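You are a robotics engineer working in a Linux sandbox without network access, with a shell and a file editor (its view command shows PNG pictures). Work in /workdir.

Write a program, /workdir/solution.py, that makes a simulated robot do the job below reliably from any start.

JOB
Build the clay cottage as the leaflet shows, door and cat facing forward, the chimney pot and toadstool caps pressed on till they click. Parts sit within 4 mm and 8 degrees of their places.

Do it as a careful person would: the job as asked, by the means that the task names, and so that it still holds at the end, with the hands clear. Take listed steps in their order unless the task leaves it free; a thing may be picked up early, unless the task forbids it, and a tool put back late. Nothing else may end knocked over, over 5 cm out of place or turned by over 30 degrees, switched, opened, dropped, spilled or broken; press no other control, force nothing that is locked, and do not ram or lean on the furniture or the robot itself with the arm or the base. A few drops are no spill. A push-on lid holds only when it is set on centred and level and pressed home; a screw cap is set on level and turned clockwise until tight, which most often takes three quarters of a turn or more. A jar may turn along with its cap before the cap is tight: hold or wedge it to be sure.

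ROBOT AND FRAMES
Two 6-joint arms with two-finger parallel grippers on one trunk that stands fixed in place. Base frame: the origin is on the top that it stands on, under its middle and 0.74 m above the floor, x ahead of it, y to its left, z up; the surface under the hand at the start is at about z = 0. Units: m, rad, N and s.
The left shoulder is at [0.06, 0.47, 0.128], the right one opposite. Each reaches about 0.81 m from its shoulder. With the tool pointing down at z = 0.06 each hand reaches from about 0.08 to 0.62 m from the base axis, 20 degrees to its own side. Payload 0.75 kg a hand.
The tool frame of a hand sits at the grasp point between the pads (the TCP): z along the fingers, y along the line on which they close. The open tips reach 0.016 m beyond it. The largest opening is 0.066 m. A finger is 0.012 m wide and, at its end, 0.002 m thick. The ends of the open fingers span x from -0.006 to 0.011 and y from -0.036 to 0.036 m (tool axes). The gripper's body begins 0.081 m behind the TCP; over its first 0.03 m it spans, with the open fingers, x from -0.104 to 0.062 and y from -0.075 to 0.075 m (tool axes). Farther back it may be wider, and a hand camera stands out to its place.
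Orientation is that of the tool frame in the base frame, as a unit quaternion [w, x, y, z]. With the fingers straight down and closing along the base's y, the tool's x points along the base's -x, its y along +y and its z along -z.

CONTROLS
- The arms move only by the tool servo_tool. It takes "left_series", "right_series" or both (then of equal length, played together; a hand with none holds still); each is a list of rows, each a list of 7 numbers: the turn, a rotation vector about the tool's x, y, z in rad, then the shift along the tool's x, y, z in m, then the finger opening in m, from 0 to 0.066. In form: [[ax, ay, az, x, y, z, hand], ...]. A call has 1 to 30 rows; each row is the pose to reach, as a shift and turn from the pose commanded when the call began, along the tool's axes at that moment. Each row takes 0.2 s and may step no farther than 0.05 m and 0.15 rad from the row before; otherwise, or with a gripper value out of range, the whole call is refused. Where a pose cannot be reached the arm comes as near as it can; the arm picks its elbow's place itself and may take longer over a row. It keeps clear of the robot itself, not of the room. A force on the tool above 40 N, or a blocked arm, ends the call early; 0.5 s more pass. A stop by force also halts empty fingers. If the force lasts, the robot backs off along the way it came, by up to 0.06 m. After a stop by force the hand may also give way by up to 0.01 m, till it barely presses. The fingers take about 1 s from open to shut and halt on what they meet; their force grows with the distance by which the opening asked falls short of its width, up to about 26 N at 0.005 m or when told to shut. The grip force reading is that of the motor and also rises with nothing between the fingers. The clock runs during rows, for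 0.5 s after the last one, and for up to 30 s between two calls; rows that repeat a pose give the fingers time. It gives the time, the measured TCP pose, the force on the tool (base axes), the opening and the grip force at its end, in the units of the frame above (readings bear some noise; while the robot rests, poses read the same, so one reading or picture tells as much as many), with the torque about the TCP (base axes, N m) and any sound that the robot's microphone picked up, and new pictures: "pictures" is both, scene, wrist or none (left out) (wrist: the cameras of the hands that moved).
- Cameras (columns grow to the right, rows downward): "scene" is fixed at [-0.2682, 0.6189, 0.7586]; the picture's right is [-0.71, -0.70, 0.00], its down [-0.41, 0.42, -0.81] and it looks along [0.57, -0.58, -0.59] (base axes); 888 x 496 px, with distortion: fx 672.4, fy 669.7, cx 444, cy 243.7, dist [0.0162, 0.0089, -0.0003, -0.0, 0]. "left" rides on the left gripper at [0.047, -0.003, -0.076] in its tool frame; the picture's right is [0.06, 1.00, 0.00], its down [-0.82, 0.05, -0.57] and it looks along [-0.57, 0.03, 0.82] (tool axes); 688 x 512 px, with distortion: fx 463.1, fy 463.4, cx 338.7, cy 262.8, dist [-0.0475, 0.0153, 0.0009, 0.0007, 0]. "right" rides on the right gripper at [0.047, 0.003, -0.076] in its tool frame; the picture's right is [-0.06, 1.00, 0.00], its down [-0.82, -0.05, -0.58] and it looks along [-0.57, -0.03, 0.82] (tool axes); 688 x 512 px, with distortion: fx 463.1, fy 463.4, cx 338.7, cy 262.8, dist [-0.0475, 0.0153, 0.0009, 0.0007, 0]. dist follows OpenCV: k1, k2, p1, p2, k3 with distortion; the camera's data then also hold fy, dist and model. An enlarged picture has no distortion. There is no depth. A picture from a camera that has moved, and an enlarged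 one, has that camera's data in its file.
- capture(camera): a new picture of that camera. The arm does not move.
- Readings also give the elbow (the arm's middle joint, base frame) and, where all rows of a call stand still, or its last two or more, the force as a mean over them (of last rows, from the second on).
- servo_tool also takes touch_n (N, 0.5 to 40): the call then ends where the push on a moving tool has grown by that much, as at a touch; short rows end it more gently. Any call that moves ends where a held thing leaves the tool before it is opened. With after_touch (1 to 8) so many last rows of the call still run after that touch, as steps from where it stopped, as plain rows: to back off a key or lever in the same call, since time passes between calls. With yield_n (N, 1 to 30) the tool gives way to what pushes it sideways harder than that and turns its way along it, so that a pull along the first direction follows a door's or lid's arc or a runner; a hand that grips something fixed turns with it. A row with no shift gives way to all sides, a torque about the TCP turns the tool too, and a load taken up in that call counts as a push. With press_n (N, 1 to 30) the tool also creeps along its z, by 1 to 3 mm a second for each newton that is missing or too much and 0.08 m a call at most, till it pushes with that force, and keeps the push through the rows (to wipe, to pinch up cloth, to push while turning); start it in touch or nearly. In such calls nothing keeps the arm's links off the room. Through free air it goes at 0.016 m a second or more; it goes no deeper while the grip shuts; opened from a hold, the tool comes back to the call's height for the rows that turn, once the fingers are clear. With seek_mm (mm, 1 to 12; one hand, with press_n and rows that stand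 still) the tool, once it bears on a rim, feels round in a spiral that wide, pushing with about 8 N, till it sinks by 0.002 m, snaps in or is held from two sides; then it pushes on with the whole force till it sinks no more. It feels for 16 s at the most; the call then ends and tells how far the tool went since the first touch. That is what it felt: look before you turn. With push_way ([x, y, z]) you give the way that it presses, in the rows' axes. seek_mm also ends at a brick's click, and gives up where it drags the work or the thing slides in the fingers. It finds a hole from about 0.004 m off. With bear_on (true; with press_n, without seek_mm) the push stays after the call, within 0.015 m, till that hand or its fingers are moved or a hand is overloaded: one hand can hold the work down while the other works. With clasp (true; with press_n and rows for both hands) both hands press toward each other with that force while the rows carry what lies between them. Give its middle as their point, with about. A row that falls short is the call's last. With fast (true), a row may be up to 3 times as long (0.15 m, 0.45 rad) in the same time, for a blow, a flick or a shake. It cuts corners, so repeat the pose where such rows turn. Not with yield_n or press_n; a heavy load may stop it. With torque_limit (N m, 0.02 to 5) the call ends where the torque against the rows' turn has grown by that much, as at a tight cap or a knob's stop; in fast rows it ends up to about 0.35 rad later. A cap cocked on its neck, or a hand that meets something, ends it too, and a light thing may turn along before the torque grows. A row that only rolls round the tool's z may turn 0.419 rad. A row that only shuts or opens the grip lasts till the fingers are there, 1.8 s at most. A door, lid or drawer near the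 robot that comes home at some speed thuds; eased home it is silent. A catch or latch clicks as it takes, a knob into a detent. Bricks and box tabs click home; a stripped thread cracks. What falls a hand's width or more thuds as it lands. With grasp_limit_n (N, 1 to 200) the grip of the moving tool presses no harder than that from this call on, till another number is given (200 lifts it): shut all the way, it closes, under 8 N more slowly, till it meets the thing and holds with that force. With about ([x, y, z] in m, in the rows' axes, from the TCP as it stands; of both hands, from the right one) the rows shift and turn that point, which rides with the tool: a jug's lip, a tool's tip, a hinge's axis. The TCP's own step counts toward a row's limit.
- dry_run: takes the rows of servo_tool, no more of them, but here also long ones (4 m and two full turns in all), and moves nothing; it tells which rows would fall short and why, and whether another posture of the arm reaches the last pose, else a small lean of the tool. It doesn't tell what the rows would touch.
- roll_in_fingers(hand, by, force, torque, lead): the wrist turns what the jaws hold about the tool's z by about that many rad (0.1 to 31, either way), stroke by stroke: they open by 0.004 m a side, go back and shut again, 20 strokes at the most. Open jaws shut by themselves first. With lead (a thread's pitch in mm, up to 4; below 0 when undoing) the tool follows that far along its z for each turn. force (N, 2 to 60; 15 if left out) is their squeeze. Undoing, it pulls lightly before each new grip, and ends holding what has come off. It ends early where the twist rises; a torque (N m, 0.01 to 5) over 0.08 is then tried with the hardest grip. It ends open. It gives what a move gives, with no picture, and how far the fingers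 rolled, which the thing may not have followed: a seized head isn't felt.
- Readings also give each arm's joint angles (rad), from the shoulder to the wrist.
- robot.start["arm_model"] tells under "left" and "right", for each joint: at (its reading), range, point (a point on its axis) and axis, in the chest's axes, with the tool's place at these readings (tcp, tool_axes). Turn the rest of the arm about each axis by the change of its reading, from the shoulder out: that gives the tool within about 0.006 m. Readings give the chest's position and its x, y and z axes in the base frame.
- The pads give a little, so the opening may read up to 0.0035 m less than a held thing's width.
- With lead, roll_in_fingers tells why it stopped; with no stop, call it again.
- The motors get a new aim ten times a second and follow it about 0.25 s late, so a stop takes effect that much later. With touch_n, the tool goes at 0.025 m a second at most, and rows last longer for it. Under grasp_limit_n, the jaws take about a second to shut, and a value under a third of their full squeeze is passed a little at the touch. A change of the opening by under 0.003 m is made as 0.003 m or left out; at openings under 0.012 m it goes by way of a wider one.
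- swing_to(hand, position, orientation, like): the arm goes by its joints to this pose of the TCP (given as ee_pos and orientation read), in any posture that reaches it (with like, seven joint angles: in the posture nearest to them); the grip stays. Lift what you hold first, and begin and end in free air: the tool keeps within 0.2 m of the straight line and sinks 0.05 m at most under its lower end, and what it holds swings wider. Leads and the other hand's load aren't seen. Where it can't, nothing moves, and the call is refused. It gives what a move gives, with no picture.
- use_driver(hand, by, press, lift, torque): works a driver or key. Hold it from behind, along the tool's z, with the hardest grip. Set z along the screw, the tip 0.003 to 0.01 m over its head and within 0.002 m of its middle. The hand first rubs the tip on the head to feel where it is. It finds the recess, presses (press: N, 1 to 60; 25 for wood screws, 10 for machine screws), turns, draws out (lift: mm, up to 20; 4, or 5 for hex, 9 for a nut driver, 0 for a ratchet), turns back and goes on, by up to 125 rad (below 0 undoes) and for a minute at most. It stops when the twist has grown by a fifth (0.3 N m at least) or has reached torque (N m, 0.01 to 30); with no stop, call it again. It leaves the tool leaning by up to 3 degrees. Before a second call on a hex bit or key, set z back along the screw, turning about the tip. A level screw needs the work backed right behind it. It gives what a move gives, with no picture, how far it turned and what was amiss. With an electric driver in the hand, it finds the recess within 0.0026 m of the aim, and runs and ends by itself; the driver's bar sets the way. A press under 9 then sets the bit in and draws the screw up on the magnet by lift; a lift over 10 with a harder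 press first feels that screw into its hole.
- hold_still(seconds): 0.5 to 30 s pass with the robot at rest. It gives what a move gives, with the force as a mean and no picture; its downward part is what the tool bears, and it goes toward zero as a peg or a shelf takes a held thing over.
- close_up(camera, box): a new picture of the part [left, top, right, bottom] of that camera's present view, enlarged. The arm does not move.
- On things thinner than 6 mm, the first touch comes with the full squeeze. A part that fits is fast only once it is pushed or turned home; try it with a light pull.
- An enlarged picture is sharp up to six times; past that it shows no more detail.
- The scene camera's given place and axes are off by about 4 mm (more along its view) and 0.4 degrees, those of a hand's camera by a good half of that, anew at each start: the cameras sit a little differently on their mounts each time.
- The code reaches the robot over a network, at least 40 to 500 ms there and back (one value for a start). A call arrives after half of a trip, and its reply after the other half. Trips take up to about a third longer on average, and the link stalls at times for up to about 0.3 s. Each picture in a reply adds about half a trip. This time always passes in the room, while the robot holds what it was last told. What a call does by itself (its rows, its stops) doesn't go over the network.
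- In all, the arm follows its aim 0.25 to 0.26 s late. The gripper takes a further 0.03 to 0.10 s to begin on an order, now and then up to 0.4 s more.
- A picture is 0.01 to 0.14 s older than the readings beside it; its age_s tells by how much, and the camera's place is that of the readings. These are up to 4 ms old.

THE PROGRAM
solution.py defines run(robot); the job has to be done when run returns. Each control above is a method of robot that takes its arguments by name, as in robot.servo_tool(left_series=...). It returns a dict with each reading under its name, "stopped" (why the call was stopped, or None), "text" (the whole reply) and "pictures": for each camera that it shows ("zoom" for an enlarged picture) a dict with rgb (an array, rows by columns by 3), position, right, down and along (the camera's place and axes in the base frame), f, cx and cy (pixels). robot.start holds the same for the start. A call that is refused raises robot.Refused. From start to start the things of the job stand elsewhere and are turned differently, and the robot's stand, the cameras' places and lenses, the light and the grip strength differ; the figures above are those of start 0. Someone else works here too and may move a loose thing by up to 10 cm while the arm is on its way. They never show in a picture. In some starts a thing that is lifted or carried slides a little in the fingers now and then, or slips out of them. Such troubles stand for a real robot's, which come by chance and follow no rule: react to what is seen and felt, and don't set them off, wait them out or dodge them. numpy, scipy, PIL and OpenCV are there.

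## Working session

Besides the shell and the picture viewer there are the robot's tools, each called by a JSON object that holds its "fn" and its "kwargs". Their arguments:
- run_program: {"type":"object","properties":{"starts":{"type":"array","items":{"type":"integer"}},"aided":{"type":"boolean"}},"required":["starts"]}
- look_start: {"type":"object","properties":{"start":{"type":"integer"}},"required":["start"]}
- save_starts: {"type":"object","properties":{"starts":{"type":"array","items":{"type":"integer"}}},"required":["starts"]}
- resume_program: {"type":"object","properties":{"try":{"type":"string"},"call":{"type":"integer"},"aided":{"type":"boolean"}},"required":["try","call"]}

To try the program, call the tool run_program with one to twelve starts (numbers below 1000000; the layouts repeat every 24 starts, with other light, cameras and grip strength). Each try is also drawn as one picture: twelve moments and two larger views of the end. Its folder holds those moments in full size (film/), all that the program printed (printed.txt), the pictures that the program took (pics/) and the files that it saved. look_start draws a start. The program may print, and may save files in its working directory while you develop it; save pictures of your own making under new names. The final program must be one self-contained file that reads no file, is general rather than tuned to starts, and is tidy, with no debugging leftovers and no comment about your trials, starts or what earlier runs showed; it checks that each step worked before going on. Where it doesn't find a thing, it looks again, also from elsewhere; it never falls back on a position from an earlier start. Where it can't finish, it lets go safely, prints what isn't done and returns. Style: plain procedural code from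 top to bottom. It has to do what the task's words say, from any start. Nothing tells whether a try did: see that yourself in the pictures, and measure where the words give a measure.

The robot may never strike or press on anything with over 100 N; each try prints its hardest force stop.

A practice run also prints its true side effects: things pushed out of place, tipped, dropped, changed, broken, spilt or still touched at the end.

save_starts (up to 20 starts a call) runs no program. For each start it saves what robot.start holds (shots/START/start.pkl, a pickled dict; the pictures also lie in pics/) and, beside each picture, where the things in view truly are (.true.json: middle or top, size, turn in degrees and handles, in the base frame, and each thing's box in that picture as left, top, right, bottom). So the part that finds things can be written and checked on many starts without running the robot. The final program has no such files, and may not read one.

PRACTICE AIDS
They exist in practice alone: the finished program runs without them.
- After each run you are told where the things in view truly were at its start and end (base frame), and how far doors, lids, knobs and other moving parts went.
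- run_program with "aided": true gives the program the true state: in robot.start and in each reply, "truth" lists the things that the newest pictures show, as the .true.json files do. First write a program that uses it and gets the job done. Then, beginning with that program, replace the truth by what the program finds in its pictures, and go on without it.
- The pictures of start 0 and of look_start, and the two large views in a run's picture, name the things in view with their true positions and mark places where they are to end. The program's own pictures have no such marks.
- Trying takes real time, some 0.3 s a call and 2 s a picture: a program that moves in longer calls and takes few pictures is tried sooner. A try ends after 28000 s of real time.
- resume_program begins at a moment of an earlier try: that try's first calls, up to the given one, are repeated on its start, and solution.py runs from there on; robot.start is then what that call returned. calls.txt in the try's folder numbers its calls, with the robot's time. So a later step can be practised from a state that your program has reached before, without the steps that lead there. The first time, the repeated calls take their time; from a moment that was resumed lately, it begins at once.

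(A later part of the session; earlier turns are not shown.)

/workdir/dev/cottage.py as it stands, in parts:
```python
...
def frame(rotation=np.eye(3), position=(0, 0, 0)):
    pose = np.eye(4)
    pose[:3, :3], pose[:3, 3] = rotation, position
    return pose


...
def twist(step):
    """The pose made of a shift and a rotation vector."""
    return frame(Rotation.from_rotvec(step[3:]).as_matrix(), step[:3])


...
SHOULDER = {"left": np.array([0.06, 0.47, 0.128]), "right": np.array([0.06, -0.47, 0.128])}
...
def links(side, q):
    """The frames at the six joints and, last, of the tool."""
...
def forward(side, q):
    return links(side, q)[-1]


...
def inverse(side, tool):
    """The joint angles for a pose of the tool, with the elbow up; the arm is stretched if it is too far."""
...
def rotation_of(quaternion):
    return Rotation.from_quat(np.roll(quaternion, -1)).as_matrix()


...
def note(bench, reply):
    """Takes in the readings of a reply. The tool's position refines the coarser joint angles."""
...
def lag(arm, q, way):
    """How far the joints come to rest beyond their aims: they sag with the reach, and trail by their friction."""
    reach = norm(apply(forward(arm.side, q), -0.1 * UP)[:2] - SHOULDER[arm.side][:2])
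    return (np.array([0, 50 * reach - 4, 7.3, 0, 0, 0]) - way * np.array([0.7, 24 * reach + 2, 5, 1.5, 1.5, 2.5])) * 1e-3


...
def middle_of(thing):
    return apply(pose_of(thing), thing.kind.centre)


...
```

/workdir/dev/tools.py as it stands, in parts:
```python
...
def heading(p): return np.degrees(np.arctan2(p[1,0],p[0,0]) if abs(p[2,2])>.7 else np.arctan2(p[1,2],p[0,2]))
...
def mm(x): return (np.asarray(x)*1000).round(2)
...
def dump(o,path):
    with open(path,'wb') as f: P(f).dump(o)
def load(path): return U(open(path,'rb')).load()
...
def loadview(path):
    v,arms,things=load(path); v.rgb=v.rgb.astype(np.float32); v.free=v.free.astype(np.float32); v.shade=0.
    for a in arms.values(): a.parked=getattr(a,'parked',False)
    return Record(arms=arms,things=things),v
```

```bash
cd /workdir; cat dev/tools.py dev/devrun.py dev/brief.sh dev/ed.py /tmp/s.py dev/dry.py src/build.py; ls runs | tail -30
```

```text
import sys,pickle,glob,json,time; sys.path.insert(0,'/workdir/dev')
import cottage as C
from cottage import *
np.set_printoptions(linewidth=220,precision=2,suppress=True)
def draw(view,items,scale=1,box=None,others=()):
    im=np.clip(view.rgb,0,255).astype(np.uint8)[:,:,::-1].copy(); x0,y0=(box or (0,0))[:2]
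    if box: im=im[box[1]:box[3],box[0]:box[2]]
    im=cv2.resize(im,None,fx=scale,fy=scale,interpolation=cv2.INTER_CUBIC if scale>1 else cv2.INTER_AREA)
    for i,(X,m) in enumerate(items):
        o=outline(view,X,m,[it for j,it in enumerate(items) if j!=i]+list(others),spacing=5/scale)
        for u,s in zip((project(view,apply(X,o.points))-[x0,y0]+.5)*scale-.5,o.inner): cv2.circle(im,tuple(np.int32(u.clip(-1e4,1e4)*16)),10,(255,255,0) if s else (255,0,255),-1,cv2.LINE_AA,4)
    return im
def overlay(bench,view,scale=1,box=None): return draw(view,[(inv(view.pose)@pose_of(t),shape_of(bench,t)) for t in bench.things],scale,box)
def sheet(ims,cols,path='/workdir/v/a.png'):
    H,W=max(i.shape[0] for i in ims),max(i.shape[1] for i in ims); ims=[np.pad(i,((0,H-i.shape[0]),(0,W-i.shape[1]),(0,0))) for i in ims]
    while len(ims)%cols: ims.append(ims[0]*0)
    cv2.imwrite(path,np.vstack([np.hstack(ims[i:i+cols]) for i in range(0,len(ims),cols)]))
def heading(p): return np.degrees(np.arctan2(p[1,0],p[0,0]) if abs(p[2,2])>.7 else np.arctan2(p[1,2],p[0,2]))
def truth(start):
    out={}
    for f in glob.glob(f'/workdir/shots/{start%24}/pics/*.true.json'):
        for t in json.load(open(f))['things']: out[(t['name'],tuple(t['centre']))]=t
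    return list(out.values())
class Log:
    """robot proxy: records calls"""
    def __init__(s,r): s.r=r; s.start=r.start; s.Refused=r.Refused; s.calls=[]; s.last=r.start; s.base=0
    def __getattr__(s,n):
        f=getattr(s.r,n)
        def g(**k):
            r=f(**k); s.calls.append((n,k,{a:b for a,b in r.items() if a!='pictures'}))
            if 'clock' in r: s.last=r
            if r.get('stopped'): say('   STOPPED #%d'%(len(s.calls)+s.base),n,r['stopped'],r.get('heard'))
            return r
        return g
def mkbench(robot):
    b=Record(robot=Log(robot),arms={s:new_arm(s,robot.start) for s in('left','right')},things=[],clicks=0); note(b,robot.start); return b
def save(bench,path):
    pickle.dump((bench.arms,bench.things,len(bench.robot.calls)),open(path,'wb'))
def mm(x): return (np.asarray(x)*1000).round(2)
def named(b,n): return [t for t in b.things if t.name==n]
# ---- dev logging: wraps module functions
import functools,os
LOG=[]; PICS=[]
def say(*a):
    with open('log.txt','a') as f: print(*a,file=f)
def fs(f): return 'None' if not f else 's%.2f n%d sh%.2f st%.1f'%(f.score,f.count,f.share,f.stray)
def wrap(name,after=None,before=None):
    f=getattr(C,name); f=getattr(f,'orig',f)
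    def g(*a,**k):
        x=before(*a,**k) if before else None
        r=f(*a,**k)
        if after: after(r,x,*a,**k)
        return r
    g.orig=f; setattr(C,name,g); globals()[name]=g
def dpose(a,b):
    d=untwist(inv(a)@b); return '%s %s'%((d[:3]*1e3).round(1),np.degrees(d[3:]).round(1))
def instrument(b,pics=True):
    os.makedirs('ov',exist_ok=True); os.makedirs('st',exist_ok=True); n=lambda: len(b.robot.calls)+b.robot.base
    wrap('locate',lambda r,x,bench,view,t,*a: say('    obs',t.name,fs(r),r and dpose(t.local,view.pose@r.seen),a or ''))
    wrap('observe_part',lambda r,x,bench,view,t: say('    part',t.name,fs(r),dpose(x,t.local)),lambda bench,view,t:t.local.copy())
    TR=[]
    wrap('track',lambda r,x,*a,**k:(TR.append(r),TR.__delitem__(slice(0,-12))))
    def ol(r,x,bench,view):
        p=view.arm.load; say('    load',p.name,r,'w%.1f'%(view.arm.opening*1e3),*['| %s %s'%(fs(f),f and dpose(p.taken,view.arm.mount@f.seen)) for f in TR[-2:]])
    wrap('observe_load',ol)
    wrap('measure_load',lambda r,x,bench,view,arm: say('    SIDE',arm.load.name,r,'vs taken',dpose(x[0],arm.load.local),'vs own',dpose(x[1],arm.load.local),[f and round(f.score,2) for f in TR[-10:]]),lambda bench,view,arm:(arm.load.taken.copy(),arm.load.local.copy()))
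    wrap('check_way_round',lambda r,x,bench,t: say('    WAY',t.name,dpose(x,t.local),[f and round(f.score,2) for f in TR[-1-len(OTHER_WAYS[t.name]):]]),lambda bench,t:t.local.copy())
    def gl(r,x,bench,arm,goal,stride=.02,free=True,**k):
        p=arm.load.local[:3,3] if arm.load else PINCH
        say('      glide #%d'%n(),'free' if free else 'TOUCH','by',(1e3*(apply(goal,p)-apply(x,p))).round(1),'miss',(1e3*miss(arm,goal,p)).round(1),'F',r[arm.side+'_wrist_force'],r['stopped'] or '')
    wrap('glide',gl,lambda bench,arm,*a,**k:arm.local.copy())
    def sn(r,x,bench,arm):
        r.n=n(); say('   snap #%d'%r.n,arm.side); flush(b); PICS.append(r)
    wrap('snap',sn)
    wrap('plan_step',lambda r,x,bench,part,*a: say(' plan',part.name,r[0].arm.side,'cost %.1f'%r[0].cost,'grip',np.degrees(np.arccos(-r[0].grip.tool[2,2])).round(),'to',r[1] and r[1].name,mm(r[2].seat[:3,3]),'cpu %.1f'%(time.process_time()-x)),lambda *a:time.process_time())
    wrap('examine',None,lambda bench,arm: say('  examine #%d'%n()))
    for name in ('pick','put','press','find'): wrap(name,None,lambda bench,part,*a,name=name: say('  %s %s #%d t=%.0f'%(name,part.name,n(),b.robot.last['clock'])))
    wrap('seek',lambda r,x,bench,arm: say('   SEEK',mm(arm.local[:3,3]-x),[l for l in bench.robot.last['text'].split('\n') if 'first touch' in l]),lambda bench,arm:arm.local[:3,3].copy())
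    wrap('lower',lambda r,x,*a: say('   lower',r))
    wrap('make_safe',None,lambda bench: say(' TROUBLE #%d'%n(),sys.exc_info()[1]))
    def br(bench,part,*a): flush(b); save(b,'st/%d.pkl'%n()); say('BRING',part.name,'#%d'%n())
    wrap('bring',None,br)
    def pl(r,x,bench,arm,aims,**k):
        extra=[l for l in r['text'].split('\n') if any(w in l.lower() for w in('click','thud','sound','heard','short','crack','slip'))]
        if extra: say('      TEXT #%d'%n(),extra)
        if sys._getframe(2).f_code.co_name=='press': say('      push #%d'%n(),mm(apply(arm.local,PINCH)),r[arm.side+'_wrist_force'],r[arm.side+'_moment'],r['stopped'] or '')
    wrap('play',pl)
    sight0=C.sight
    def sg(*a):
        try: return sight0(*a)
        finally: flush(b)
    C.sight=sg
def flush(b):
    while PICS:
        v=PICS.pop()
        if b.things:
            cv2.imwrite('ov/%d.jpg'%v.n,draw(v,[(inv(v.pose)@pose_of(t),shape_of(b,t)) for t in b.things if not t.lost]))
            dump((Record(**{**vars(v),'maps':{},'rgb':v.rgb.clip(0,255).astype(np.uint8),'free':v.free.astype(np.uint8)}),b.arms,b.things),'ov/%d.pkl'%v.n)
class P(pickle.Pickler):
    def persistent_id(s,o): return IDS.get(id(o))
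class U(pickle.Unpickler):
    def persistent_load(s,k): return KINDS[k[0]] if len(k)==1 else KINDS[k[0]].sockets[k[1]]
IDS={id(k):(n,) for n,k in KINDS.items()}; IDS.update({id(s):(n,i) for n,k in KINDS.items() for i,s in enumerate(k.sockets)})
def dump(o,path):
    with open(path,'wb') as f: P(f).dump(o)
def load(path): return U(open(path,'rb')).load()
def save(bench,path): dump((bench.arms,bench.things),path)
def resume(robot,path):
    arms,things=load(path)
    for a in arms.values(): a.parked=getattr(a,'parked',False); a.trim=a.trim if a.trim.ndim==1 else np.zeros(6)
    for t in things:
        for k,x in dict(floor=0.,known_way_round=False,clicked=t.seat is not None).items(): vars(t).setdefault(k,x)
    b=Record(robot=Log(robot),arms=arms,things=things,clicks=0); b.robot.base=int(os.path.basename(path)[:-4]); return b
def loadview(path):
    v,arms,things=load(path); v.rgb=v.rgb.astype(np.float32); v.free=v.free.astype(np.float32); v.shade=0.
    for a in arms.values(): a.parked=getattr(a,'parked',False)
    return Record(arms=arms,things=things),v
import os; os.environ['OMP_NUM_THREADS']=os.environ['OPENBLAS_NUM_THREADS']='1'
import sys; sys.path.insert(0,'/workdir/dev')
from tools import *
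cv2.setNumThreads(1)
def go(robot,state=None,always=False):
    b=resume(robot,state) if state else mkbench(robot)
    instrument(b)
    if always:
        def ex(r,x,bench,part,plan): C.examine(bench,plan.arm)
        p0=C.pick
        def pk(bench,part,plan): p0(bench,part,plan); C.examine(bench,plan.arm)
        C.pick=pk
    try:
        if not state:
            C.survey(b); say('survey',[(t.name,mm(middle_of(t))[:2].round().tolist(),round(heading(t.local))) for t in b.things if t.holder is None])
        C.build(b)
        C.inspect(b,(-60,60))
        for a in b.arms.values(): C.park(b,a)
    except Trouble as e: print('GAVE UP',e)
    finally:
        flush(b); pickle.dump(b.robot.calls,open('calls.pkl','wb')); print('calls',len(b.robot.calls),'clock',b.robot.last['clock'])
#!/bin/bash
# brief.sh RUN : short account of each try
for d in /workdir/runs/$1_start*; do echo "== $(basename $d) picks $(grep -c '^  pick' $d/log.txt) seeks $(grep -c SEEK $d/log.txt) misfits $(grep -c 'lower False' $d/log.txt) last: $(grep BRING $d/log.txt | tail -1)"; grep "TROUBLE\|^  find" $d/log.txt | sed 's/ TROUBLE //; s/the //g' | tr '\n' ';' | cut -c1-${2:-500}; echo; grep -v "^Trying\|^inspect" $d/printed.txt | tail -3 | cut -c1-300; done
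def sub(path,a,b,cnt=1):
    path='/workdir/src/'+[f for f in __import__('os').listdir('/workdir/src') if f.startswith(str(path))][0]
    s=open(path).read(); assert a in s,(path,a); open(path,'w').write(s.replace(a,b,cnt))
def redef(path,name,text):
    import re
    path='/workdir/src/'+[f for f in __import__('os').listdir('/workdir/src') if f.startswith(str(path))][0]
    s=open(path).read(); a=s.index('def '+name+'('); m=re.search(r'\n\n\n(?=\S)|\n*\Z',s[a:]); 
    open(path,'w').write(s[:a]+text.strip('\n')+s[a+m.start():])
import sys; sys.path.insert(0,'/workdir/dev')
from tools import *
fs_=sys.argv[1:]
sheet([cv2.imread('/workdir/runs/%s/ov/%s.jpg'%tuple(f.split(':'))) for f in fs_],2)
"""Planner test without the simulator."""
import sys; sys.path.insert(0,'/workdir/dev')
from tools import *
st=pickle.load(open('/workdir/shots/0/start.pkl','rb'))
def world(s):
    b=Record(robot=Record(Refused=KeyError),arms={k:new_arm(k,st) for k in('left','right')},things=[]); note(b,st)
    for a in b.arms.values(): a.aim=a.local
    T=truth(s); rnd=np.random.default_rng(s); g=lambda n:[t for t in T if t['name']==n]
    at=lambda t:shift(*t['centre'][:2])@turn('z',t['yaw']*DEG)
    new_thing(b,'lawn',at(g('cottage lawn')[0])); d=g('blue door wall')[0]['centre']
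    for n,p in (('rack',shift(d[0],d[1]+.08575)),('stand',shift(d[0]+.005,d[1]-.372)@turn('z',np.pi))):
        t=new_thing(b,n,p)
        for pl in t.kind.sockets:
            if pl.holds: new_thing(b,pl.holds,pl.seat,t,pl)
    new_thing(b,'leaflet',shift(d[0]+.276,d[1]-.167))
    for n,k,c in (('cottage roof','roof',1),('battery tea light','light',1),('cat figure','cat',1),('toadstool stem','stem',2),('toadstool cap','cap',2),('chimney pot','pot',1)):
        L=[at(t) for t in g(n)]
        for i in range(c):
            if i<len(L): p=L[i]
            else:
                pts=obstacles(b); pts=pts[pts[:,2]<.15]
                while 1:
                    xy=rnd.uniform([.02,-.5],[.46,-.08])
                    if norm(pts[:,:2]-xy,axis=1).min()>.045 and norm(xy-[.06,-.47])>.17: break
                p=shift(*xy)@turn('z',rnd.uniform(0,6.28))
            new_thing(b,k,p@resting_poses(k,False)[0] if k=='pot' else p)
    return b
def swing_(b,a,tool):
    a.q=inverse(a.side,tool); a.local=a.aim=forward(a.side,a.q)
    if norm(a.local-tool)>1e-3 or joint_room(a.q)<0: print('   !! unreachable',mm(tool[:3,3]),a.q)
def glide_(b,a,goal,*x,**k): swing_(b,a,goal)
def fingers_(b,a,w,**k): a.asked=w; a.opening=w if w else b.w-.001
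C.swing=swing_; C.glide=glide_; C.set_fingers=fingers_; C.sight=lambda *a:None; C.play=lambda *a,**k:{'heard':'snap'}; C.scout=lambda *a:None
def ap(r,x,b,part,*a):
    b.w=r[0].grip.width; b.out.append('%s%s%d:%.0f%s'%(part.name,r[0].arm.side[0].upper(),round(np.degrees(np.arccos(-r[0].grip.tool[2,2]))),r[0].cost,'' if r[2] is a[1] else '>'+(r[1].name if r[1] else 'table')))
wrap('plan_step',ap)
if __name__=='__main__':
  for s in map(int,sys.argv[1:]):
    b=world(s); b.out=[]; t0=time.time()
    for name in C.LEAFLET:
        try:
            part=C.next_part(b,name); h,p=C.next_place(b,name); C.fit_part(b,name)
        except Trouble as e:
            b.out.append('FAIL '+name); part.holder,part.local,part.seat=h,p.seat,p
            for a in b.arms.values(): a.load=None
    print(s,'%.0fs'%(time.time()-t0),' '.join(b.out),flush=True)
import glob,os
d=os.path.dirname(os.path.abspath(__file__))
open(d+'/../dev/cottage.py','w').write(''.join(open(f).read() for f in sorted(glob.glob(d+'/[0-9]_*.py'))).rstrip()+'\n')
010_start1
010_start2
011_start0
012_start0
012_start11
012_start16
012_start3
012_start5
012_start7
013_start0
014_start0
015_start0
015_start3
016_start3
017_start3
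018_start0
018_start1
018_start2
018_start4
018_start5
018_start7
019_start2
020_start2
021_start2
022_start0
022_start1
022_start2
022_start4
022_start5
022_start7
```

View /workdir/v/a.png

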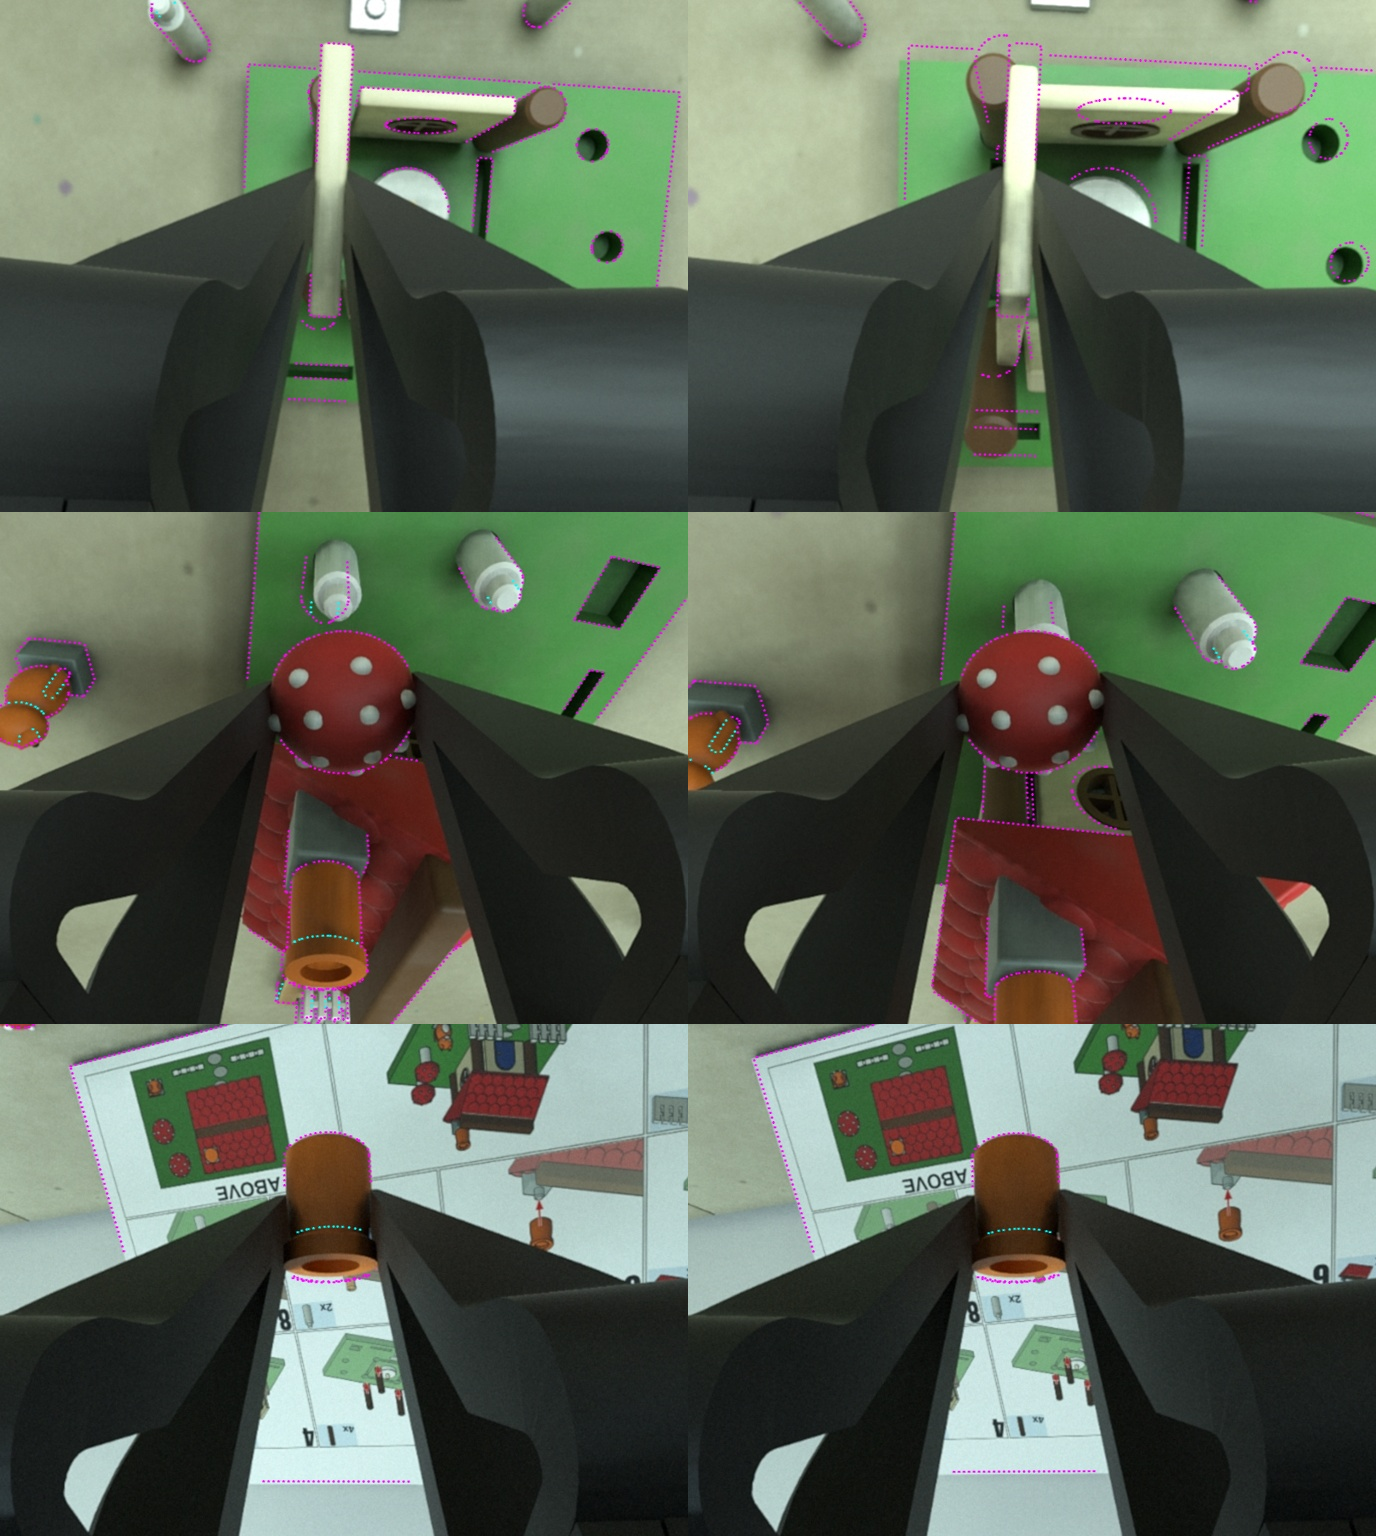

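```bash
cd /workdir/runs; grep -n "snap #299" -B8 -A22 022_start5/log.txt | cut -c1-200; echo ======; grep -n "part stem" 022_start7/log.txt | head -12 | cut -c1-200
```

```text
327-      glide #291 TOUCH by [ 0.  0. 19.] miss [-0.8  0.9 -0.7] F [-0.2, 0.0, -4.8] 
328-      glide #292 free by [ 0.  0. 25.] miss [ 0.1  0.8 -1.3] F [-0.1, -0.4, -4.4] 
329-   snap #293 left
330-    load wall True w4.8 | s0.36 n137 sh0.39 st1.3 [-0.   0.1 -0. ] [-0.1 -0.  -0. ] | s0.41 n139 sh0.40 st1.3 [ 9.4 -0.2 -0.8] [-0.4 -8.3 -0.3]
331-  examine #293
332-   snap #296 right
333-    SIDE wall True vs taken [0.2 0.7 1.9] [ 0.6 -0.3 -0.3] vs own [0.2 0.7 1.9] [ 0.7 -0.3 -0.2] [0.65, 0.33, 0.32, 0.34, 0.22, 0.2, 0.08, 0.07, 0.06, 0.06]
334-  put wall #297 t=522
335:   snap #299 left
336-    load wall True w4.8 | s0.56 n148 sh0.42 st2.4 [-0.2  0.  -0.6] [-0.1 -0.1  0.4] | s0.60 n129 sh0.37 st1.4 [-3.  -0.2 -3.2] [-0.3  3.1  0.5]
337-    obs lawn s0.43 n498 sh0.38 st2.5 [-1.3 -0.3  1.2] [ 0.  -0.3  0.1] 
338-      glide #300 free by [ 1.2  0.8 -7. ] miss [-1.2 -0.9  7.7] F [4.6, -14.1, 4.0] 
339-      glide #301 free by [  1.2   0.9 -45.2] miss [-4.5 -5.5  6.8] F [0.4, -5.7, 4.7] 
340-   snap #302 left
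341-    load wall False w4.8 | s0.37 n154 sh0.43 st1.9 [ 0.   0.1 -0.2] [-0.2 -0.  -0. ] | s0.51 n137 sh0.40 st2.3 [15.9 -0.6 -2. ] [ -0.8 -15.3   0.3]
342- TROUBLE #302 the wall may have slid in the fingers
343-      glide #304 TOUCH by [ 0.  0. 45.] miss [ 0.8  2.5 -7.5] F [-3.7, 11.2, -3.2] 
344-  examine #304
345-   snap #307 right
346-    SIDE wall True vs taken [27.5  0.7  6.6] [  0.6 -26.9  -0. ] vs own [27.7  0.5  7.1] [  0.6 -26.8  -0.4] [0.63, 0.19, 0.31, 0.09, 0.28, 0.05, 0.29, 0.04, 0.19, 0.06]
347- plan wall left cost 2.3 grip 57.0 to rack [  0.   -17.15   5.  ] cpu 0.5
348-  put wall #308 t=543
349-   snap #310 left
350-    load wall False w4.8 | s0.48 n191 sh0.51 st2.5 [-0.9 -0.1  0.2] [-0.1  0.2  0.3] | s0.59 n165 sh0.46 st1.4 [-6.1 -0.9 -1.7] [-0.8  4.1  0.5]
351- TROUBLE #310 the wall may have slid in the fingers
352-      glide #312 TOUCH by [ 0.  0. 45.] miss [ 0.3  0.8 -2.1] F [0.5, -0.6, -3.7] 
353-  examine #312
354-   snap #315 right
355-    SIDE wall True vs taken [-4.8  0.3 -0.3] [ 0.2  4.2 -0.4] vs own [-4.8  0.3 -0.3] [ 0.2  4.2 -0.4] [0.6, 0.3, 0.3, 0.33, 0.24, 0.23, 0.05, 0.23, 0.07, 0.09]
356- plan wall left cost 2.3 grip 53.0 to rack [  0.   -17.15   5.  ] cpu 0.5
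357-  put wall #316 t=560
======
607:    part stem s0.59 n64 sh0.74 st0.4 [-0.3  0.1 -0.3] [ 0.1 -0.   0. ]
671:    part stem s0.46 n81 sh0.60 st2.7 [-0.4 -2.7 -0.1] [ 0.9 -0.2 -0. ]
692:    part stem None [0. 0. 0.] [-0.  0. -0.]
699:    part stem None [0. 0. 0.] [-0.  0. -0.]
717:    part stem None [0. 0. 0.] [-0.  0. -0.]
724:    part stem None [0. 0. 0.] [-0.  0. -0.]
742:    part stem None [0. 0. 0.] [-0.  0. -0.]
749:    part stem None [0. 0. 0.] [-0.  0. -0.]
823:    part stem None [0. 0. 0.] [-0.  0. -0.]
830:    part stem None [0. 0. 0.] [-0.  0. -0.]
851:    part stem None [0. 0. 0.] [-0.  0. -0.]
858:    part stem None [0. 0. 0.] [-0.  0. -0.]
```

```bash
cd /workdir/runs; cat 022_start*/log.txt | grep "    load" | awk '{n[$2]++; if($3=="False")f[$2]++} END{for(k in n)print k,n[k],f[k]+0}'; for s in 0 1 2 4 5 7; do echo "== $s"; grep "SIDE" 022_start$s/log.txt | cut -c10-150 | awk '{printf "%s %s ", $1,$2; for(i=5;i<=NF&&$i!="vs";i++)printf "%s ",$i; print ""}' | head -24 | paste - - | cut -c1-170; done
```

```text
log 72 0
light 19 1
fence 29 7
cap 56 10
cat 17 0
pot 56 48
wall 94 8
roof 21 0
stem 34 1
door 20 1
== 0
light True [-0.1 -0. 1.2] [0. 0.3 0. ] 	log True [ 0.5 -0.1 0.6] [-0. -0.2 -0. ] 
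log True [ 0.3 -0. 1.4] [-0. -0.5 -0. ] 	log True [ 0.1 -0. 1.2] [-0. -0.2 -0. ] 
log True [ 0.8 -0. 1.2] [-0. -0.7 0. ] 	door True [-0.5 -0.4 1.5] [-0.3 -0.2 -0. ] 
wall True [-0.4 -0.5 1.9] [-0.4 -0.7 -0.1] 	wall True [-1.1 0.6 2.1] [ 0.5 -0.4 0.2] 
wall True [-0.4 0.8 1.9] [0.6 0. 0.3] 	roof True [ 0.5 -0. 1.2] [ 0.2 -0.5 0.1] 
pot True [ 1.7 -0. 0.9] [-0.1 4.3 0. ] 	pot True [ 0.3 -0. -0.2] [ 0. -0.5 -0. ] 
pot True [ 0.1 -0. 0.1] [-0. -0.7 -0. ] 	pot True [-0.1 -0. -0.1] [ 0. 0.6 -0. ] 
pot True [1.9 0. 1.7] [-0.1 3.4 0. ] 	stem False [ 0.1 0. -0. ] [-0. 0. 0.] 
stem False [ 0.1 0. -0. ] [-0. 0. 0.] 	stem False [ 0.1 0. -0. ] [-0. 0. 0.] 
stem True [-0.3 -0. 1.1] [-0. -0.1 -0. ] 	cap True [-0. -0. 1.2] [ 0. -0.4 0. ] 
cap True [ 0.8 -0. 1. ] [-0. -5. 0.] 	cap True [-0.4 -0. 0.3] [0. 3.9 0. ] 
cap True [ 0. -0. -0.1] [0. 0.5 0. ] 	cat True [-0. -0.7 -0.3] [-0.8 -0. 0. ] 
== 1
light True [-1. -0. 0.4] [ 0. 3.5 -0. ] 	light True [ 0.4 -0. -0.1] [ 0. -1.8 -0. ] 
log True [-0.4 -0. 1. ] [-0. -0.1 0. ] 	log True [-0.7 -0. 1.1] [-0. 0.2 -0. ] 
log True [-0.6 -0. 1.3] [-0. -0.1 0. ] 	log True [ 0.3 -0. 1.1] [-0. -0.6 0. ] 
door True [ 0.4 -0.2 1.2] [-0.2 0.3 0.2] 	wall True [0.2 1.4 2.9] [ 1.2 -0.7 0.3] 
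wall True [-0. 0.6 -0.3] [0.5 0. 0.1] 	wall True [-0.1 0.2 -0.1] [ 0.1 0.1 -0. ] 
wall True [-0.1 0.3 -0.1] [0.2 0. 0.1] 	wall True [-1. -0.2 2.4] [-0.2 -0.1 -0. ] 
wall True [-0.8 1.4 1.5] [ 1.1 -0.8 0.8] 	wall True [0.1 1.5 2.4] [ 1.3 -0.3 0.3] 
wall True [-0.5 -0.2 2.3] [-0.2 -0.9 0.1] 	roof True [-0.7 0.2 1.5] [0.7 0.6 0.3] 
pot True [-1.2 0. 0.8] [ 0.1 -2.3 -0. ] 	pot True [ 0.3 -0. -0. ] [-0. -2.2 -0. ] 
pot True [-0.3 0. -0. ] [ 0.1 1.5 -0. ] 	pot True [ 0.1 -0. -0. ] [ 0. -0.5 0. ] 
== 2
light True [-0.1 0. 1.3] [-0.1 1. 0. ] 	log True [-0.2 0. 1.4] [ 0. -0.2 0. ] 
log True [ 0. -0. 1.5] [-0. -0.5 0. ] 	log True [-0.4 -0. 1.8] [-0. -0.1 0. ] 
log True [0.7 0. 1.1] [ 0. -0.5 0. ] 	door True [0.3 0.2 1. ] [ 0.1 -1.7 -0. ] 
wall True [0. 0.8 1.4] [ 0.6 -1.2 0.2] 	wall True [-0.4 0.8 1.5] [ 0.7 -1. 0.2] 
wall True [-0.2 0.5 1.9] [ 0.4 -0.3 -0. ] 	wall True [-0.3 -0.1 2.1] [-0.1 -0.9 0. ] 
roof True [ 0.3 -0.5 0.3] [-1. -0.2 0.3] 	pot True [0.6 0. 2.6] [0. 3.9 0. ] 
pot True [ 0.2 0. -0. ] [ 0. -0.7 0. ] 	pot True [-0.2 0. 0. ] [ 0.1 1.1 -0. ] 
stem True [-0.3 -0. 1. ] [-0. 1.3 0. ] 	stem True [-0.3 -0. 1.4] [-0. -1.6 -0. ] 
cap True [-0.1 -0. 1.4] [-0. 0.1 0. ] 	cap True [-0.4 -0. 2.3] [ 0. -0.4 -0. ] 
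cat True [-0. 0.2 0.6] [-0.3 0.1 -0. ] 	fence True [-0. -0.6 1.9] [ 0.6 -0. 0.2] 
fence True [0. 0.5 2.5] [-0.5 0. -0. ] 	
== 4
light True [-0.9 -0. 1. ] [-0.1 0.6 0. ] 	log True [-0.3 -0. 1.8] [-0. -0.1 0. ] 
log True [-0.3 -0. 1.5] [-0. 0. 0.] 	log True [-0.4 -0. 2.1] [-0. -0.1 0. ] 
log True [ 0.5 -0.1 1.8] [-0.1 -0.7 -0. ] 	door True [ 0.4 -0.3 2.8] [-0.3 -0.4 0.2] 
door True [-0. 0.6 0.2] [0.5 0.1 0.1] 	wall True [-0.8 0.6 0.9] [ 0.6 -0.7 0.2] 
wall True [-1.1 0.5 2.6] [ 0.4 -0.5 0. ] 	wall True [-2.6 -0.4 3.3] [-0.3 0.4 -0. ] 
wall True [-1.2 0.7 2.6] [ 0.6 -0.4 0. ] 	wall True [-1.6 -0.3 3.4] [-0.2 -0.1 -0. ] 
roof True [-0.1 -0.1 1.4] [0.3 0.6 0.2] 	roof True [-0.5 0.3 1.4] [ 0.4 -0.3 -0.1] 
pot True [2.4 0. 0.7] [ 0.3 3.3 -0. ] 	pot True [0.3 0. 0. ] [ 0.3 -0.7 -0. ] 
pot True [ 0.1 0. -0. ] [ 0.3 0.3 -0. ] 	pot True [-0.7 -0. 0.1] [-0.1 2.6 -0. ] 
pot True [1.4 0. 2.3] [-0.2 0.9 -0. ] 	pot True [ 0.1 0. -0.1] [-0.2 -0.2 -0. ] 
pot True [-0.3 0. -0.1] [-0. 1.8 0. ] 	pot True [0.3 0. 0.4] [-0.1 -1.5 -0. ] 
stem True [-0.1 0. 0.4] [ 0. 1.3 -0. ] 	stem True [ 0. -0. 0.8] [ 0. 1.2 -0. ] 
== 5
light True [ 0. -0. 0.8] [ 0. -0.7 0. ] 	log True [-0.3 -0. 2.2] [-0. -0.4 -0. ] 
log True [ 0.1 -0.1 1.8] [-0.1 -0.4 -0. ] 	log True [-0.4 -0. 1.3] [-0. -0.2 -0. ] 
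log True [ 0.4 -0.1 1.6] [-0. -0.6 0. ] 	door True [-0.6 -0.3 -2.3] [-0.3 0.8 -0. ] 
wall True [-0.2 0.7 2.5] [ 0.6 -0.3 0. ] 	wall True [-0.8 -0.3 3.1] [-0.3 -0.8 -0.1] 
wall True [0.2 0.7 1.9] [ 0.6 -0.3 -0.3] 	wall True [27.5 0.7 6.6] [ 0.6 -26.9 -0. ] 
wall True [-4.8 0.3 -0.3] [ 0.2 4.2 -0.4] 	wall True [-4.2 0.9 -1.8] [ 0.8 2.6 -0.2] 
wall True [-0.9 -0.5 3.3] [-0.5 -0.9 -0.1] 	wall True [-0.3 0.6 1.1] [ 0.5 -1. 0.3] 
roof True [0.3 0.3 0.5] [ 0.8 -0.4 0. ] 	pot True [2.5 0. 1. ] [ 0.1 -7. 0. ] 
pot True [ 0.4 0. -0.1] [ 0.1 -2.8 0. ] 	pot True [-1.5 0. -0.5] [ 0.1 11.9 -0.1] 
pot True [1.1 0. 0.6] [ 0.1 -9.3 0.1] 	pot True [-0.6 0. -0.3] [ 0.2 7.5 -0.1] 
stem True [-1.4 -0. 1.3] [ 0. 2.2 -0. ] 	stem True [ 0.5 -0. 0. ] [-0. -3.7 -0. ] 
stem True [ 0.5 -0. 1.3] [-0. -0.4 -0. ] 	cap True [-0.2 -0. 1.2] [0. 1.3 0. ] 
== 7
light True [0.5 0. 0.9] [-0.1 -0.4 -0. ] 	log True [ 0.3 -0.1 2. ] [-0.1 -0.4 0. ] 
log True [-0.3 -0. 1.9] [-0. -0. 0.] 	log True [-0.1 -0.1 2.3] [-0.1 -0.5 -0. ] 
log True [ 1. -0.1 1.4] [-0.1 -1.2 -0. ] 	door True [-0.1 0.3 -0. ] [ 0.3 -0. -0.1] 
wall True [-0.9 0.7 1.7] [ 0.6 -1.1 0.2] 	wall True [-2.8 0.6 0.1] [0.6 2.8 0.1] 
wall True [-4.2 1.1 -3.1] [ 0.9 3. -0.2] 	wall True [-1.8 -0.7 2.1] [-0.6 0.8 -0.1] 
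wall True [-0.6 1.1 2.9] [ 1. -0.1 -0.2] 	wall True [-0.5 -0.9 2.3] [-0.8 -1.3 -0.1] 
roof True [ 0.1 -0.4 1.2] [-0.9 -0. 0.3] 	pot True [-1.4 -0. 0.5] [ 0. -2.3 -0. ] 
pot True [ 0.2 -0. -0.1] [-0. -1.4 0. ] 	pot True [-0. -0. -0.1] [-0.1 -0.1 0. ] 
stem True [ 0.4 -0. 0.9] [ 0. -1.1 -0. ] 	stem True [ 0.4 -0. 1.2] [-0. -2.2 -0. ] 
stem True [-4.5 -0. 1.1] [-0. 8.7 0. ] 	cap True [ 0. -0. 1.5] [-0.1 -0.2 -0. ] 
cap True [-0.1 -0. 0.1] [-0.1 0.4 0. ] 	cap True [ 0.2 -0. -1.5] [-0.1 1.9 -0. ] 
cap True [-0.1 -0. 0.1] [-0.1 0.6 -0. ] 	cap True [-0.5 -0. 2. ] [-0. -2.5 -0. ] 
```

```bash
cd /workdir; cat > /tmp/a.py <<'E'
import sys; sys.path.insert(0,'/workdir/dev')
from tools import *
b,v=loadview('runs/022_start5/ov/299.pkl')
for t in b.things:
    if t.holder is None: print(t.name,mm(middle_of(t)),round(heading(t.local)))
a=b.arms['left']; print(v.q,[mm(l[:3,3]) for l in links('left',v.q)])
calls=pickle.load(open('runs/022_start5/calls.pkl','rb'))
for i in range(296,304):
    n,k,r=calls[i]; print(i+1,n,len(k.get('left_series',[])),r['clock'],r['left_ee_pos'],r['left_joint angles'],r['left_wrist_force'],r['left_moment'],r['right_ee_pos'],[l for l in r['text'].split('\n') if ':' not in l[:25]])
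E
python3 /tmp/a.py; ls runs/022_start5/film | head -20
```

```text
lawn [ 182.35 -153.28    9.89] 180
rack [220.16 141.74   8.57] 0
stand [ 223.27 -338.67    7.87] 0
roof [360.4  114.79  27.8 ] 50
leaflet [ 561.77 -108.86  132.33] -3
cap [404.04 -70.24   8.6 ] -7
cap [ 312.75 -355.25    8.6 ] -4
cat [ 298.38 -306.48   27.  ] 173
pot [102.26  -3.11  10.  ] -22
stem [ 145.92 -267.41   23.  ] -11
stem [ 308.53 -241.14   23.  ] -4
[-1.24  0.84  0.63 -0.18  1.2  -2.74] [array([ 60., 470., 128.]), array([ 60., 470., 128.]), array([145.34, 221.79, 285.01]), array([242.39, -60.46, 315.32]), array([242.39, -60.46, 315.32]), array([242.39, -60.46, 315.32]), array([ 240.13, -157.49,  140.79])]
297 swing_to 0 522.5 [0.2487, 0.0504, 0.2074] [1.143, 0.387, 0.0, 1.105, 0.012, 1.688, 0.754] [0.8, -1.5, -1.9] [0.1, 0.13, -0.03] [0.2785, -0.4737, 0.2593] []
298 swing_to 0 525.3 [0.2399, -0.1576, 0.1408] [1.239, 0.836, 0.0, 0.634, 0.183, 1.197, 2.744] [4.7, -14.5, 2.8] [0.19, 0.12, -0.03] [0.2777, -0.474, 0.2592] []
299 servo_tool 1 526.2 [0.2401, -0.1575, 0.1408] [1.239, 0.836, 0.0, 0.634, 0.182, 1.197, 2.744] [6.1, -13.5, 1.8] [0.14, 0.06, -0.08] [0.2776, -0.474, 0.2592] ["left joints allow a turn about the tool's z of: [5.76, -0.175]"]
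300 servo_tool 4 528.1 [0.2397, -0.1557, 0.1412] [1.239, 0.791, 0.0, 0.724, 0.192, 1.127, 2.723] [4.6, -14.1, 4.0] [0.2, 0.04, -0.01] [0.2774, -0.4741, 0.259] ["left joints allow a turn about the tool's z of: [5.76, -0.349]"]
301 servo_tool 8 530.4 [0.2367, -0.1591, 0.1026] [1.243, 0.794, 0.0, 0.853, 0.215, 0.986, 2.691] [0.4, -5.7, 4.7] [-0.01, 0.12, -0.03] [0.277, -0.4741, 0.2587] ["left joints allow a turn about the tool's z of: [5.76, -0.349]"]
302 servo_tool 1 531.3 [0.2367, -0.1587, 0.1015] [1.243, 0.794, 0.0, 0.853, 0.215, 0.986, 2.691] [-0.4, -4.9, 4.2] [-0.06, 0.05, 0.0] [0.2769, -0.4741, 0.2587] ["left joints allow a turn about the tool's z of: [5.76, -0.349]"]
303 servo_tool 1 532.4 [0.2365, -0.1583, 0.1005] [1.243, 0.794, 0.0, 0.857, 0.215, 0.986, 2.691] [0.5, -5.5, 4.0] [-0.01, 0.07, -0.03] [0.2768, -0.4741, 0.2586] ["left joints allow a turn about the tool's z of: [5.76, -0.349]"]
304 servo_tool 8 534.7 [0.2371, -0.1567, 0.1382] [1.241, 0.794, 0.0, 0.728, 0.195, 1.122, 2.723] [-3.7, 11.2, -3.2] [-0.19, -0.03, 0.01] [0.2766, -0.4741, 0.2586] ["left joints allow a turn about the tool's z of: [5.76, -0.175]"]
00_0s.png
01_74s.png
02_109s.png
03_178s.png
04_248s.png
05_381s.png
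06_525s.png
07_760s.png
08_892s.png
09_1110s.png
10_1300s.png
11_1547s.png
```

```bash
cd /workdir; cat > dev/lag2.py <<'E'
import sys; sys.path.insert(0,'/workdir/dev')
from tools import *
def data(run):
    calls=pickle.load(open(run+'/calls.pkl','rb')); aim={}; q0={}; out=[]
    log=open(run+'/log.txt').read(); import re
    touch={int(x) for x in re.findall(r'glide #(\d+) TOUCH',log)}|{int(x) for x in re.findall(r'push #(\d+)',log)}
    for i,(n,k,r) in enumerate(calls):
        if 'clock' not in r: continue
        b=Record(arms={s:Record(offsets=np.zeros(6)) for s in('left','right')},clicks=0); note(b,r)
        s=k.get('hand') or ('left' if 'left_series' in k else 'right'); q=b.arms[s].q
        if n=='swing_to': aim[s]=frame(rotation_of(k['orientation']),k['position']); qa=inverse(s,aim[s]); out.append((s,0,q,qa,q-q0.get(s,q),q-q0.get(s,q)))
        elif 'seek_mm' in k or r['stopped']: aim[s]=None
        elif aim.get(s) is not None:
            rows=[aim[s]@twist(np.roll(x[:6],3)) for x in k[s+'_series']]; prev=inverse(s,rows[-4]) if len(rows)>3 else inverse(s,aim[s]); aim[s]=rows[-1]; qa=inverse(s,aim[s])
            if len(rows)>2 and i+1 not in touch: out.append((s,1,q,qa,q-q0[s],qa-prev))
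        for t in b.arms: q0[t]=b.arms[t].q
    return out
if __name__=='__main__':
  D=[(j,)+d for j,run in enumerate(sorted(glob.glob('runs/%s_start*'%sys.argv[1]))) for d in data(run)]
  run=np.array([d[0] for d in D]); left=np.array([d[1]=='left' for d in D]); gl=np.array([d[2] for d in D]); q=np.array([d[3] for d in D]); e=(q-np.array([d[4] for d in D]))*1e3; dq=np.array([d[5] for d in D]); dl=np.array([d[6] for d in D])
  L=[links('left',x) for x in q]; rad=lambda p,x:(p[:2]-SHOULDER['left'][:2])@[np.cos(x[0]),np.sin(x[0])]
  re=np.array([rad(l[2][:3,3],x) for l,x in zip(L,q)]); rw=np.array([rad(l[4][:3,3],x) for l,x in zip(L,q)]); rt=np.array([rad(l[6][:3,3],x) for l,x in zip(L,q)]); reach=(rw+rt)/2
  print(len(D),'joint 1 by reach')
  for g in (1,0):
   for lo in np.arange(.1,.66,.06):
    row='%d %.2f'%(g,lo+.03)
    for j in (0,1,2,4):
      for sg in (1,-1):
        m=(gl==g)&(reach>lo)&(reach<lo+.06)&(dq[:,j]*sg>.01)&(dl[:,j]*sg>0)
        row+='  %5.1f±%3.1f(%3d)'%(np.median(e[m,j]),e[m,j].std(),m.sum()) if m.sum()>1 else ' '*16
    print(row)
  pickle.dump((run,left,gl,q,e,dq,dl,re,rw,rt),open('/tmp/lag.pkl','wb'))
E
python3 dev/lag2.py 022
```

```text
2509 joint 1 by reach
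1 0.13                                                                                                                                
1 0.19    3.2±0.2(  2)    2.4±3.6(  3)   -0.3±2.7( 37)   11.4±2.9( 14)    0.3±2.4( 34)   13.6±2.5( 13)   -2.6±3.5( 13)    3.5±2.7( 35)
1 0.25   -3.8±1.3(  7)    1.7±1.7(  3)    1.4±3.1( 84)   15.5±2.9( 26)    0.1±2.5( 73)   14.3±1.5( 21)   -2.7±3.6( 26)    3.4±3.3( 87)
1 0.31   -3.1±1.8(  6)    1.9±1.3(  9)    2.7±2.8( 76)   20.9±3.0( 14)    0.1±2.8( 68)   14.3±3.3( 12)   -4.5±2.9( 15)    3.1±3.4( 95)
1 0.37   -2.4±2.5( 22)    2.0±1.4(  4)    3.9±2.4(118)   24.9±2.9( 30)    0.5±3.2(112)   14.8±2.8( 26)   -4.0±2.1( 29)    3.1±3.5(157)
1 0.43   -2.3±1.6( 16)    2.7±1.5(  3)    5.3±2.3(105)   28.7±2.6( 20)    1.6±3.4(139)   14.8±4.7( 21)   -5.4±4.4( 24)    2.3±3.7(195)
1 0.49                                    5.8±2.1( 62)   33.5±3.1( 17)    2.1±3.2( 54)   13.8±4.1( 21)   -0.7±4.6( 23)    3.3±4.2(102)
1 0.55                    1.6±1.6(  4)    8.0±3.4( 48)   36.0±3.8( 23)    3.8±6.7(114)   15.0±6.8( 45)   -2.2±5.3( 43)    3.3±5.8(131)
1 0.61                                    8.4±3.3( 31)   40.3±3.8( 22)    2.4±6.8( 36)   16.5±6.2( 38)   -1.2±4.0( 19)    4.7±5.6( 35)
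1 0.67                                                                                                                                
0 0.13   -7.4±3.4(  5)    6.5±1.9(  4)    0.1±1.4(  4)    7.0±0.7(  5)   -0.6±0.9(  5)   14.7±0.8(  4)   -4.9±0.9(  4)    4.8±0.7(  5)
0 0.19   -3.4±2.5(131)    2.7±2.9( 44)    0.3±2.9( 16)   12.5±2.2(170)    0.1±1.6(158)   15.5±2.0( 28)   -3.4±2.0(155)    4.4±2.7( 28)
0 0.25   -3.6±2.2( 74)    3.5±2.3(106)    0.6±1.6( 31)   14.5±2.7(174)   -0.5±2.1(168)   15.8±1.4( 38)   -2.9±2.5(136)    4.0±2.8( 71)
0 0.31   -1.9±1.6( 37)    2.5±1.6( 52)    2.2±1.5( 52)   21.2±2.2( 56)   -0.6±2.8( 63)   15.0±2.1( 43)   -4.9±2.7( 37)    4.1±2.7( 75)
0 0.37   -1.4±1.7( 80)    1.6±1.7(185)    3.3±1.4(214)   25.6±6.5( 69)   -0.6±3.5( 78)   15.7±2.2(208)   -3.6±2.8( 44)    6.6±3.6(240)
0 0.43   -1.9±1.7( 50)    0.8±2.5(119)    4.2±2.0(103)   28.2±9.1(105)   -0.1±3.7(107)   16.6±3.1(107)   -4.7±3.8( 86)    3.7±4.2(123)
0 0.49   -1.4±1.9(100)    0.3±1.8( 65)    6.0±5.6(130)   32.9±2.4( 44)    0.3±4.2( 55)   15.7±4.2(119)   -2.4±3.6(126)    2.6±4.5( 48)
0 0.55    1.6±2.2( 21)   -0.8±3.5( 19)    6.4±6.5( 42)   41.6±4.0(  4)   -2.9±4.2(  4)   15.5±7.8( 42)   -0.8±5.2( 12)    4.5±5.1( 38)
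0 0.61    2.5±2.4( 13)    0.9±2.0(  6)    7.3±14.8( 35)   30.6±7.3(  7)    3.7±6.3(  6)   16.8±11.8( 34)   -8.5±7.4( 23)    5.6±5.9( 24)
0 0.67                                                                                                                                
```

```bash
cd /workdir; cat > /tmp/a.py <<'E'
import sys; sys.path.insert(0,'/workdir/dev')
from tools import *
np.set_printoptions(precision=3)
b,v=loadview('runs/022_start5/ov/299.pkl'); a=b.arms['left']; print(a.trim*1e3,a.offsets*1e3)
calls=pickle.load(open('runs/022_start5/calls.pkl','rb'))
for i in range(297,304):
    n,k,r=calls[i]
    if n=='swing_to': aim=frame(rotation_of(k['orientation']),k['position']); print(k['like'])
    else:
        rows=[aim@twist(np.roll(x[:6],3)) for x in k['left_series']]; aim=rows[-1]
        for x in rows[:-3]: print('    ',inverse('left',x))
    note(b,r); print(i+1,inverse('left',aim),a.q,(a.q-inverse('left',aim))*1e3,mm(forward('left',a.q)[:3,3]-r['left_ee_pos']))
E
python3 /tmp/a.py; cat runs/022_start*/log.txt | grep "glide.*free" | sed 's/.*miss \[//; s/\].*//' | awk '{d=sqrt($1*$1+$2*$2); n++; h[int(d)>6?7:int(d)]++} END{for(i=0;i<8;i++)printf "%d:%d ",i,h[i]; print n}'
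```

```text
[ 0.264  1.126 -1.374  0.617  1.561 -0.369] [  0.027   0.575  -7.636  11.697  -3.103 -42.232]
[1.2430203029224363, 0.7986648087180157, 0.0, 0.6347925491322816, 0.17654597567131736, 1.1907569915683032, 2.751377832877965]
0:780 1:366 2:47 3:4 4:4 5:2 6:0 7:1 1204Traceback (most recent call last):
  File "/tmp/a.py", line 12, in <module>
    note(b,r); print(i+1,inverse('left',aim),a.q,(a.q-inverse('left',aim))*1e3,mm(forward('left',a.q)[:3,3]-r['left_ee_pos']))
    ~~~~^^^^^
  File "/workdir/dev/cottage.py", line 514, in note
    bench.clicks += any(word in str(reply.get("heard")) for word in ("snap", "click"))
    ^^^^^^^^^^^^
AttributeError: 'types.SimpleNamespace' object has no attribute 'clicks'
```

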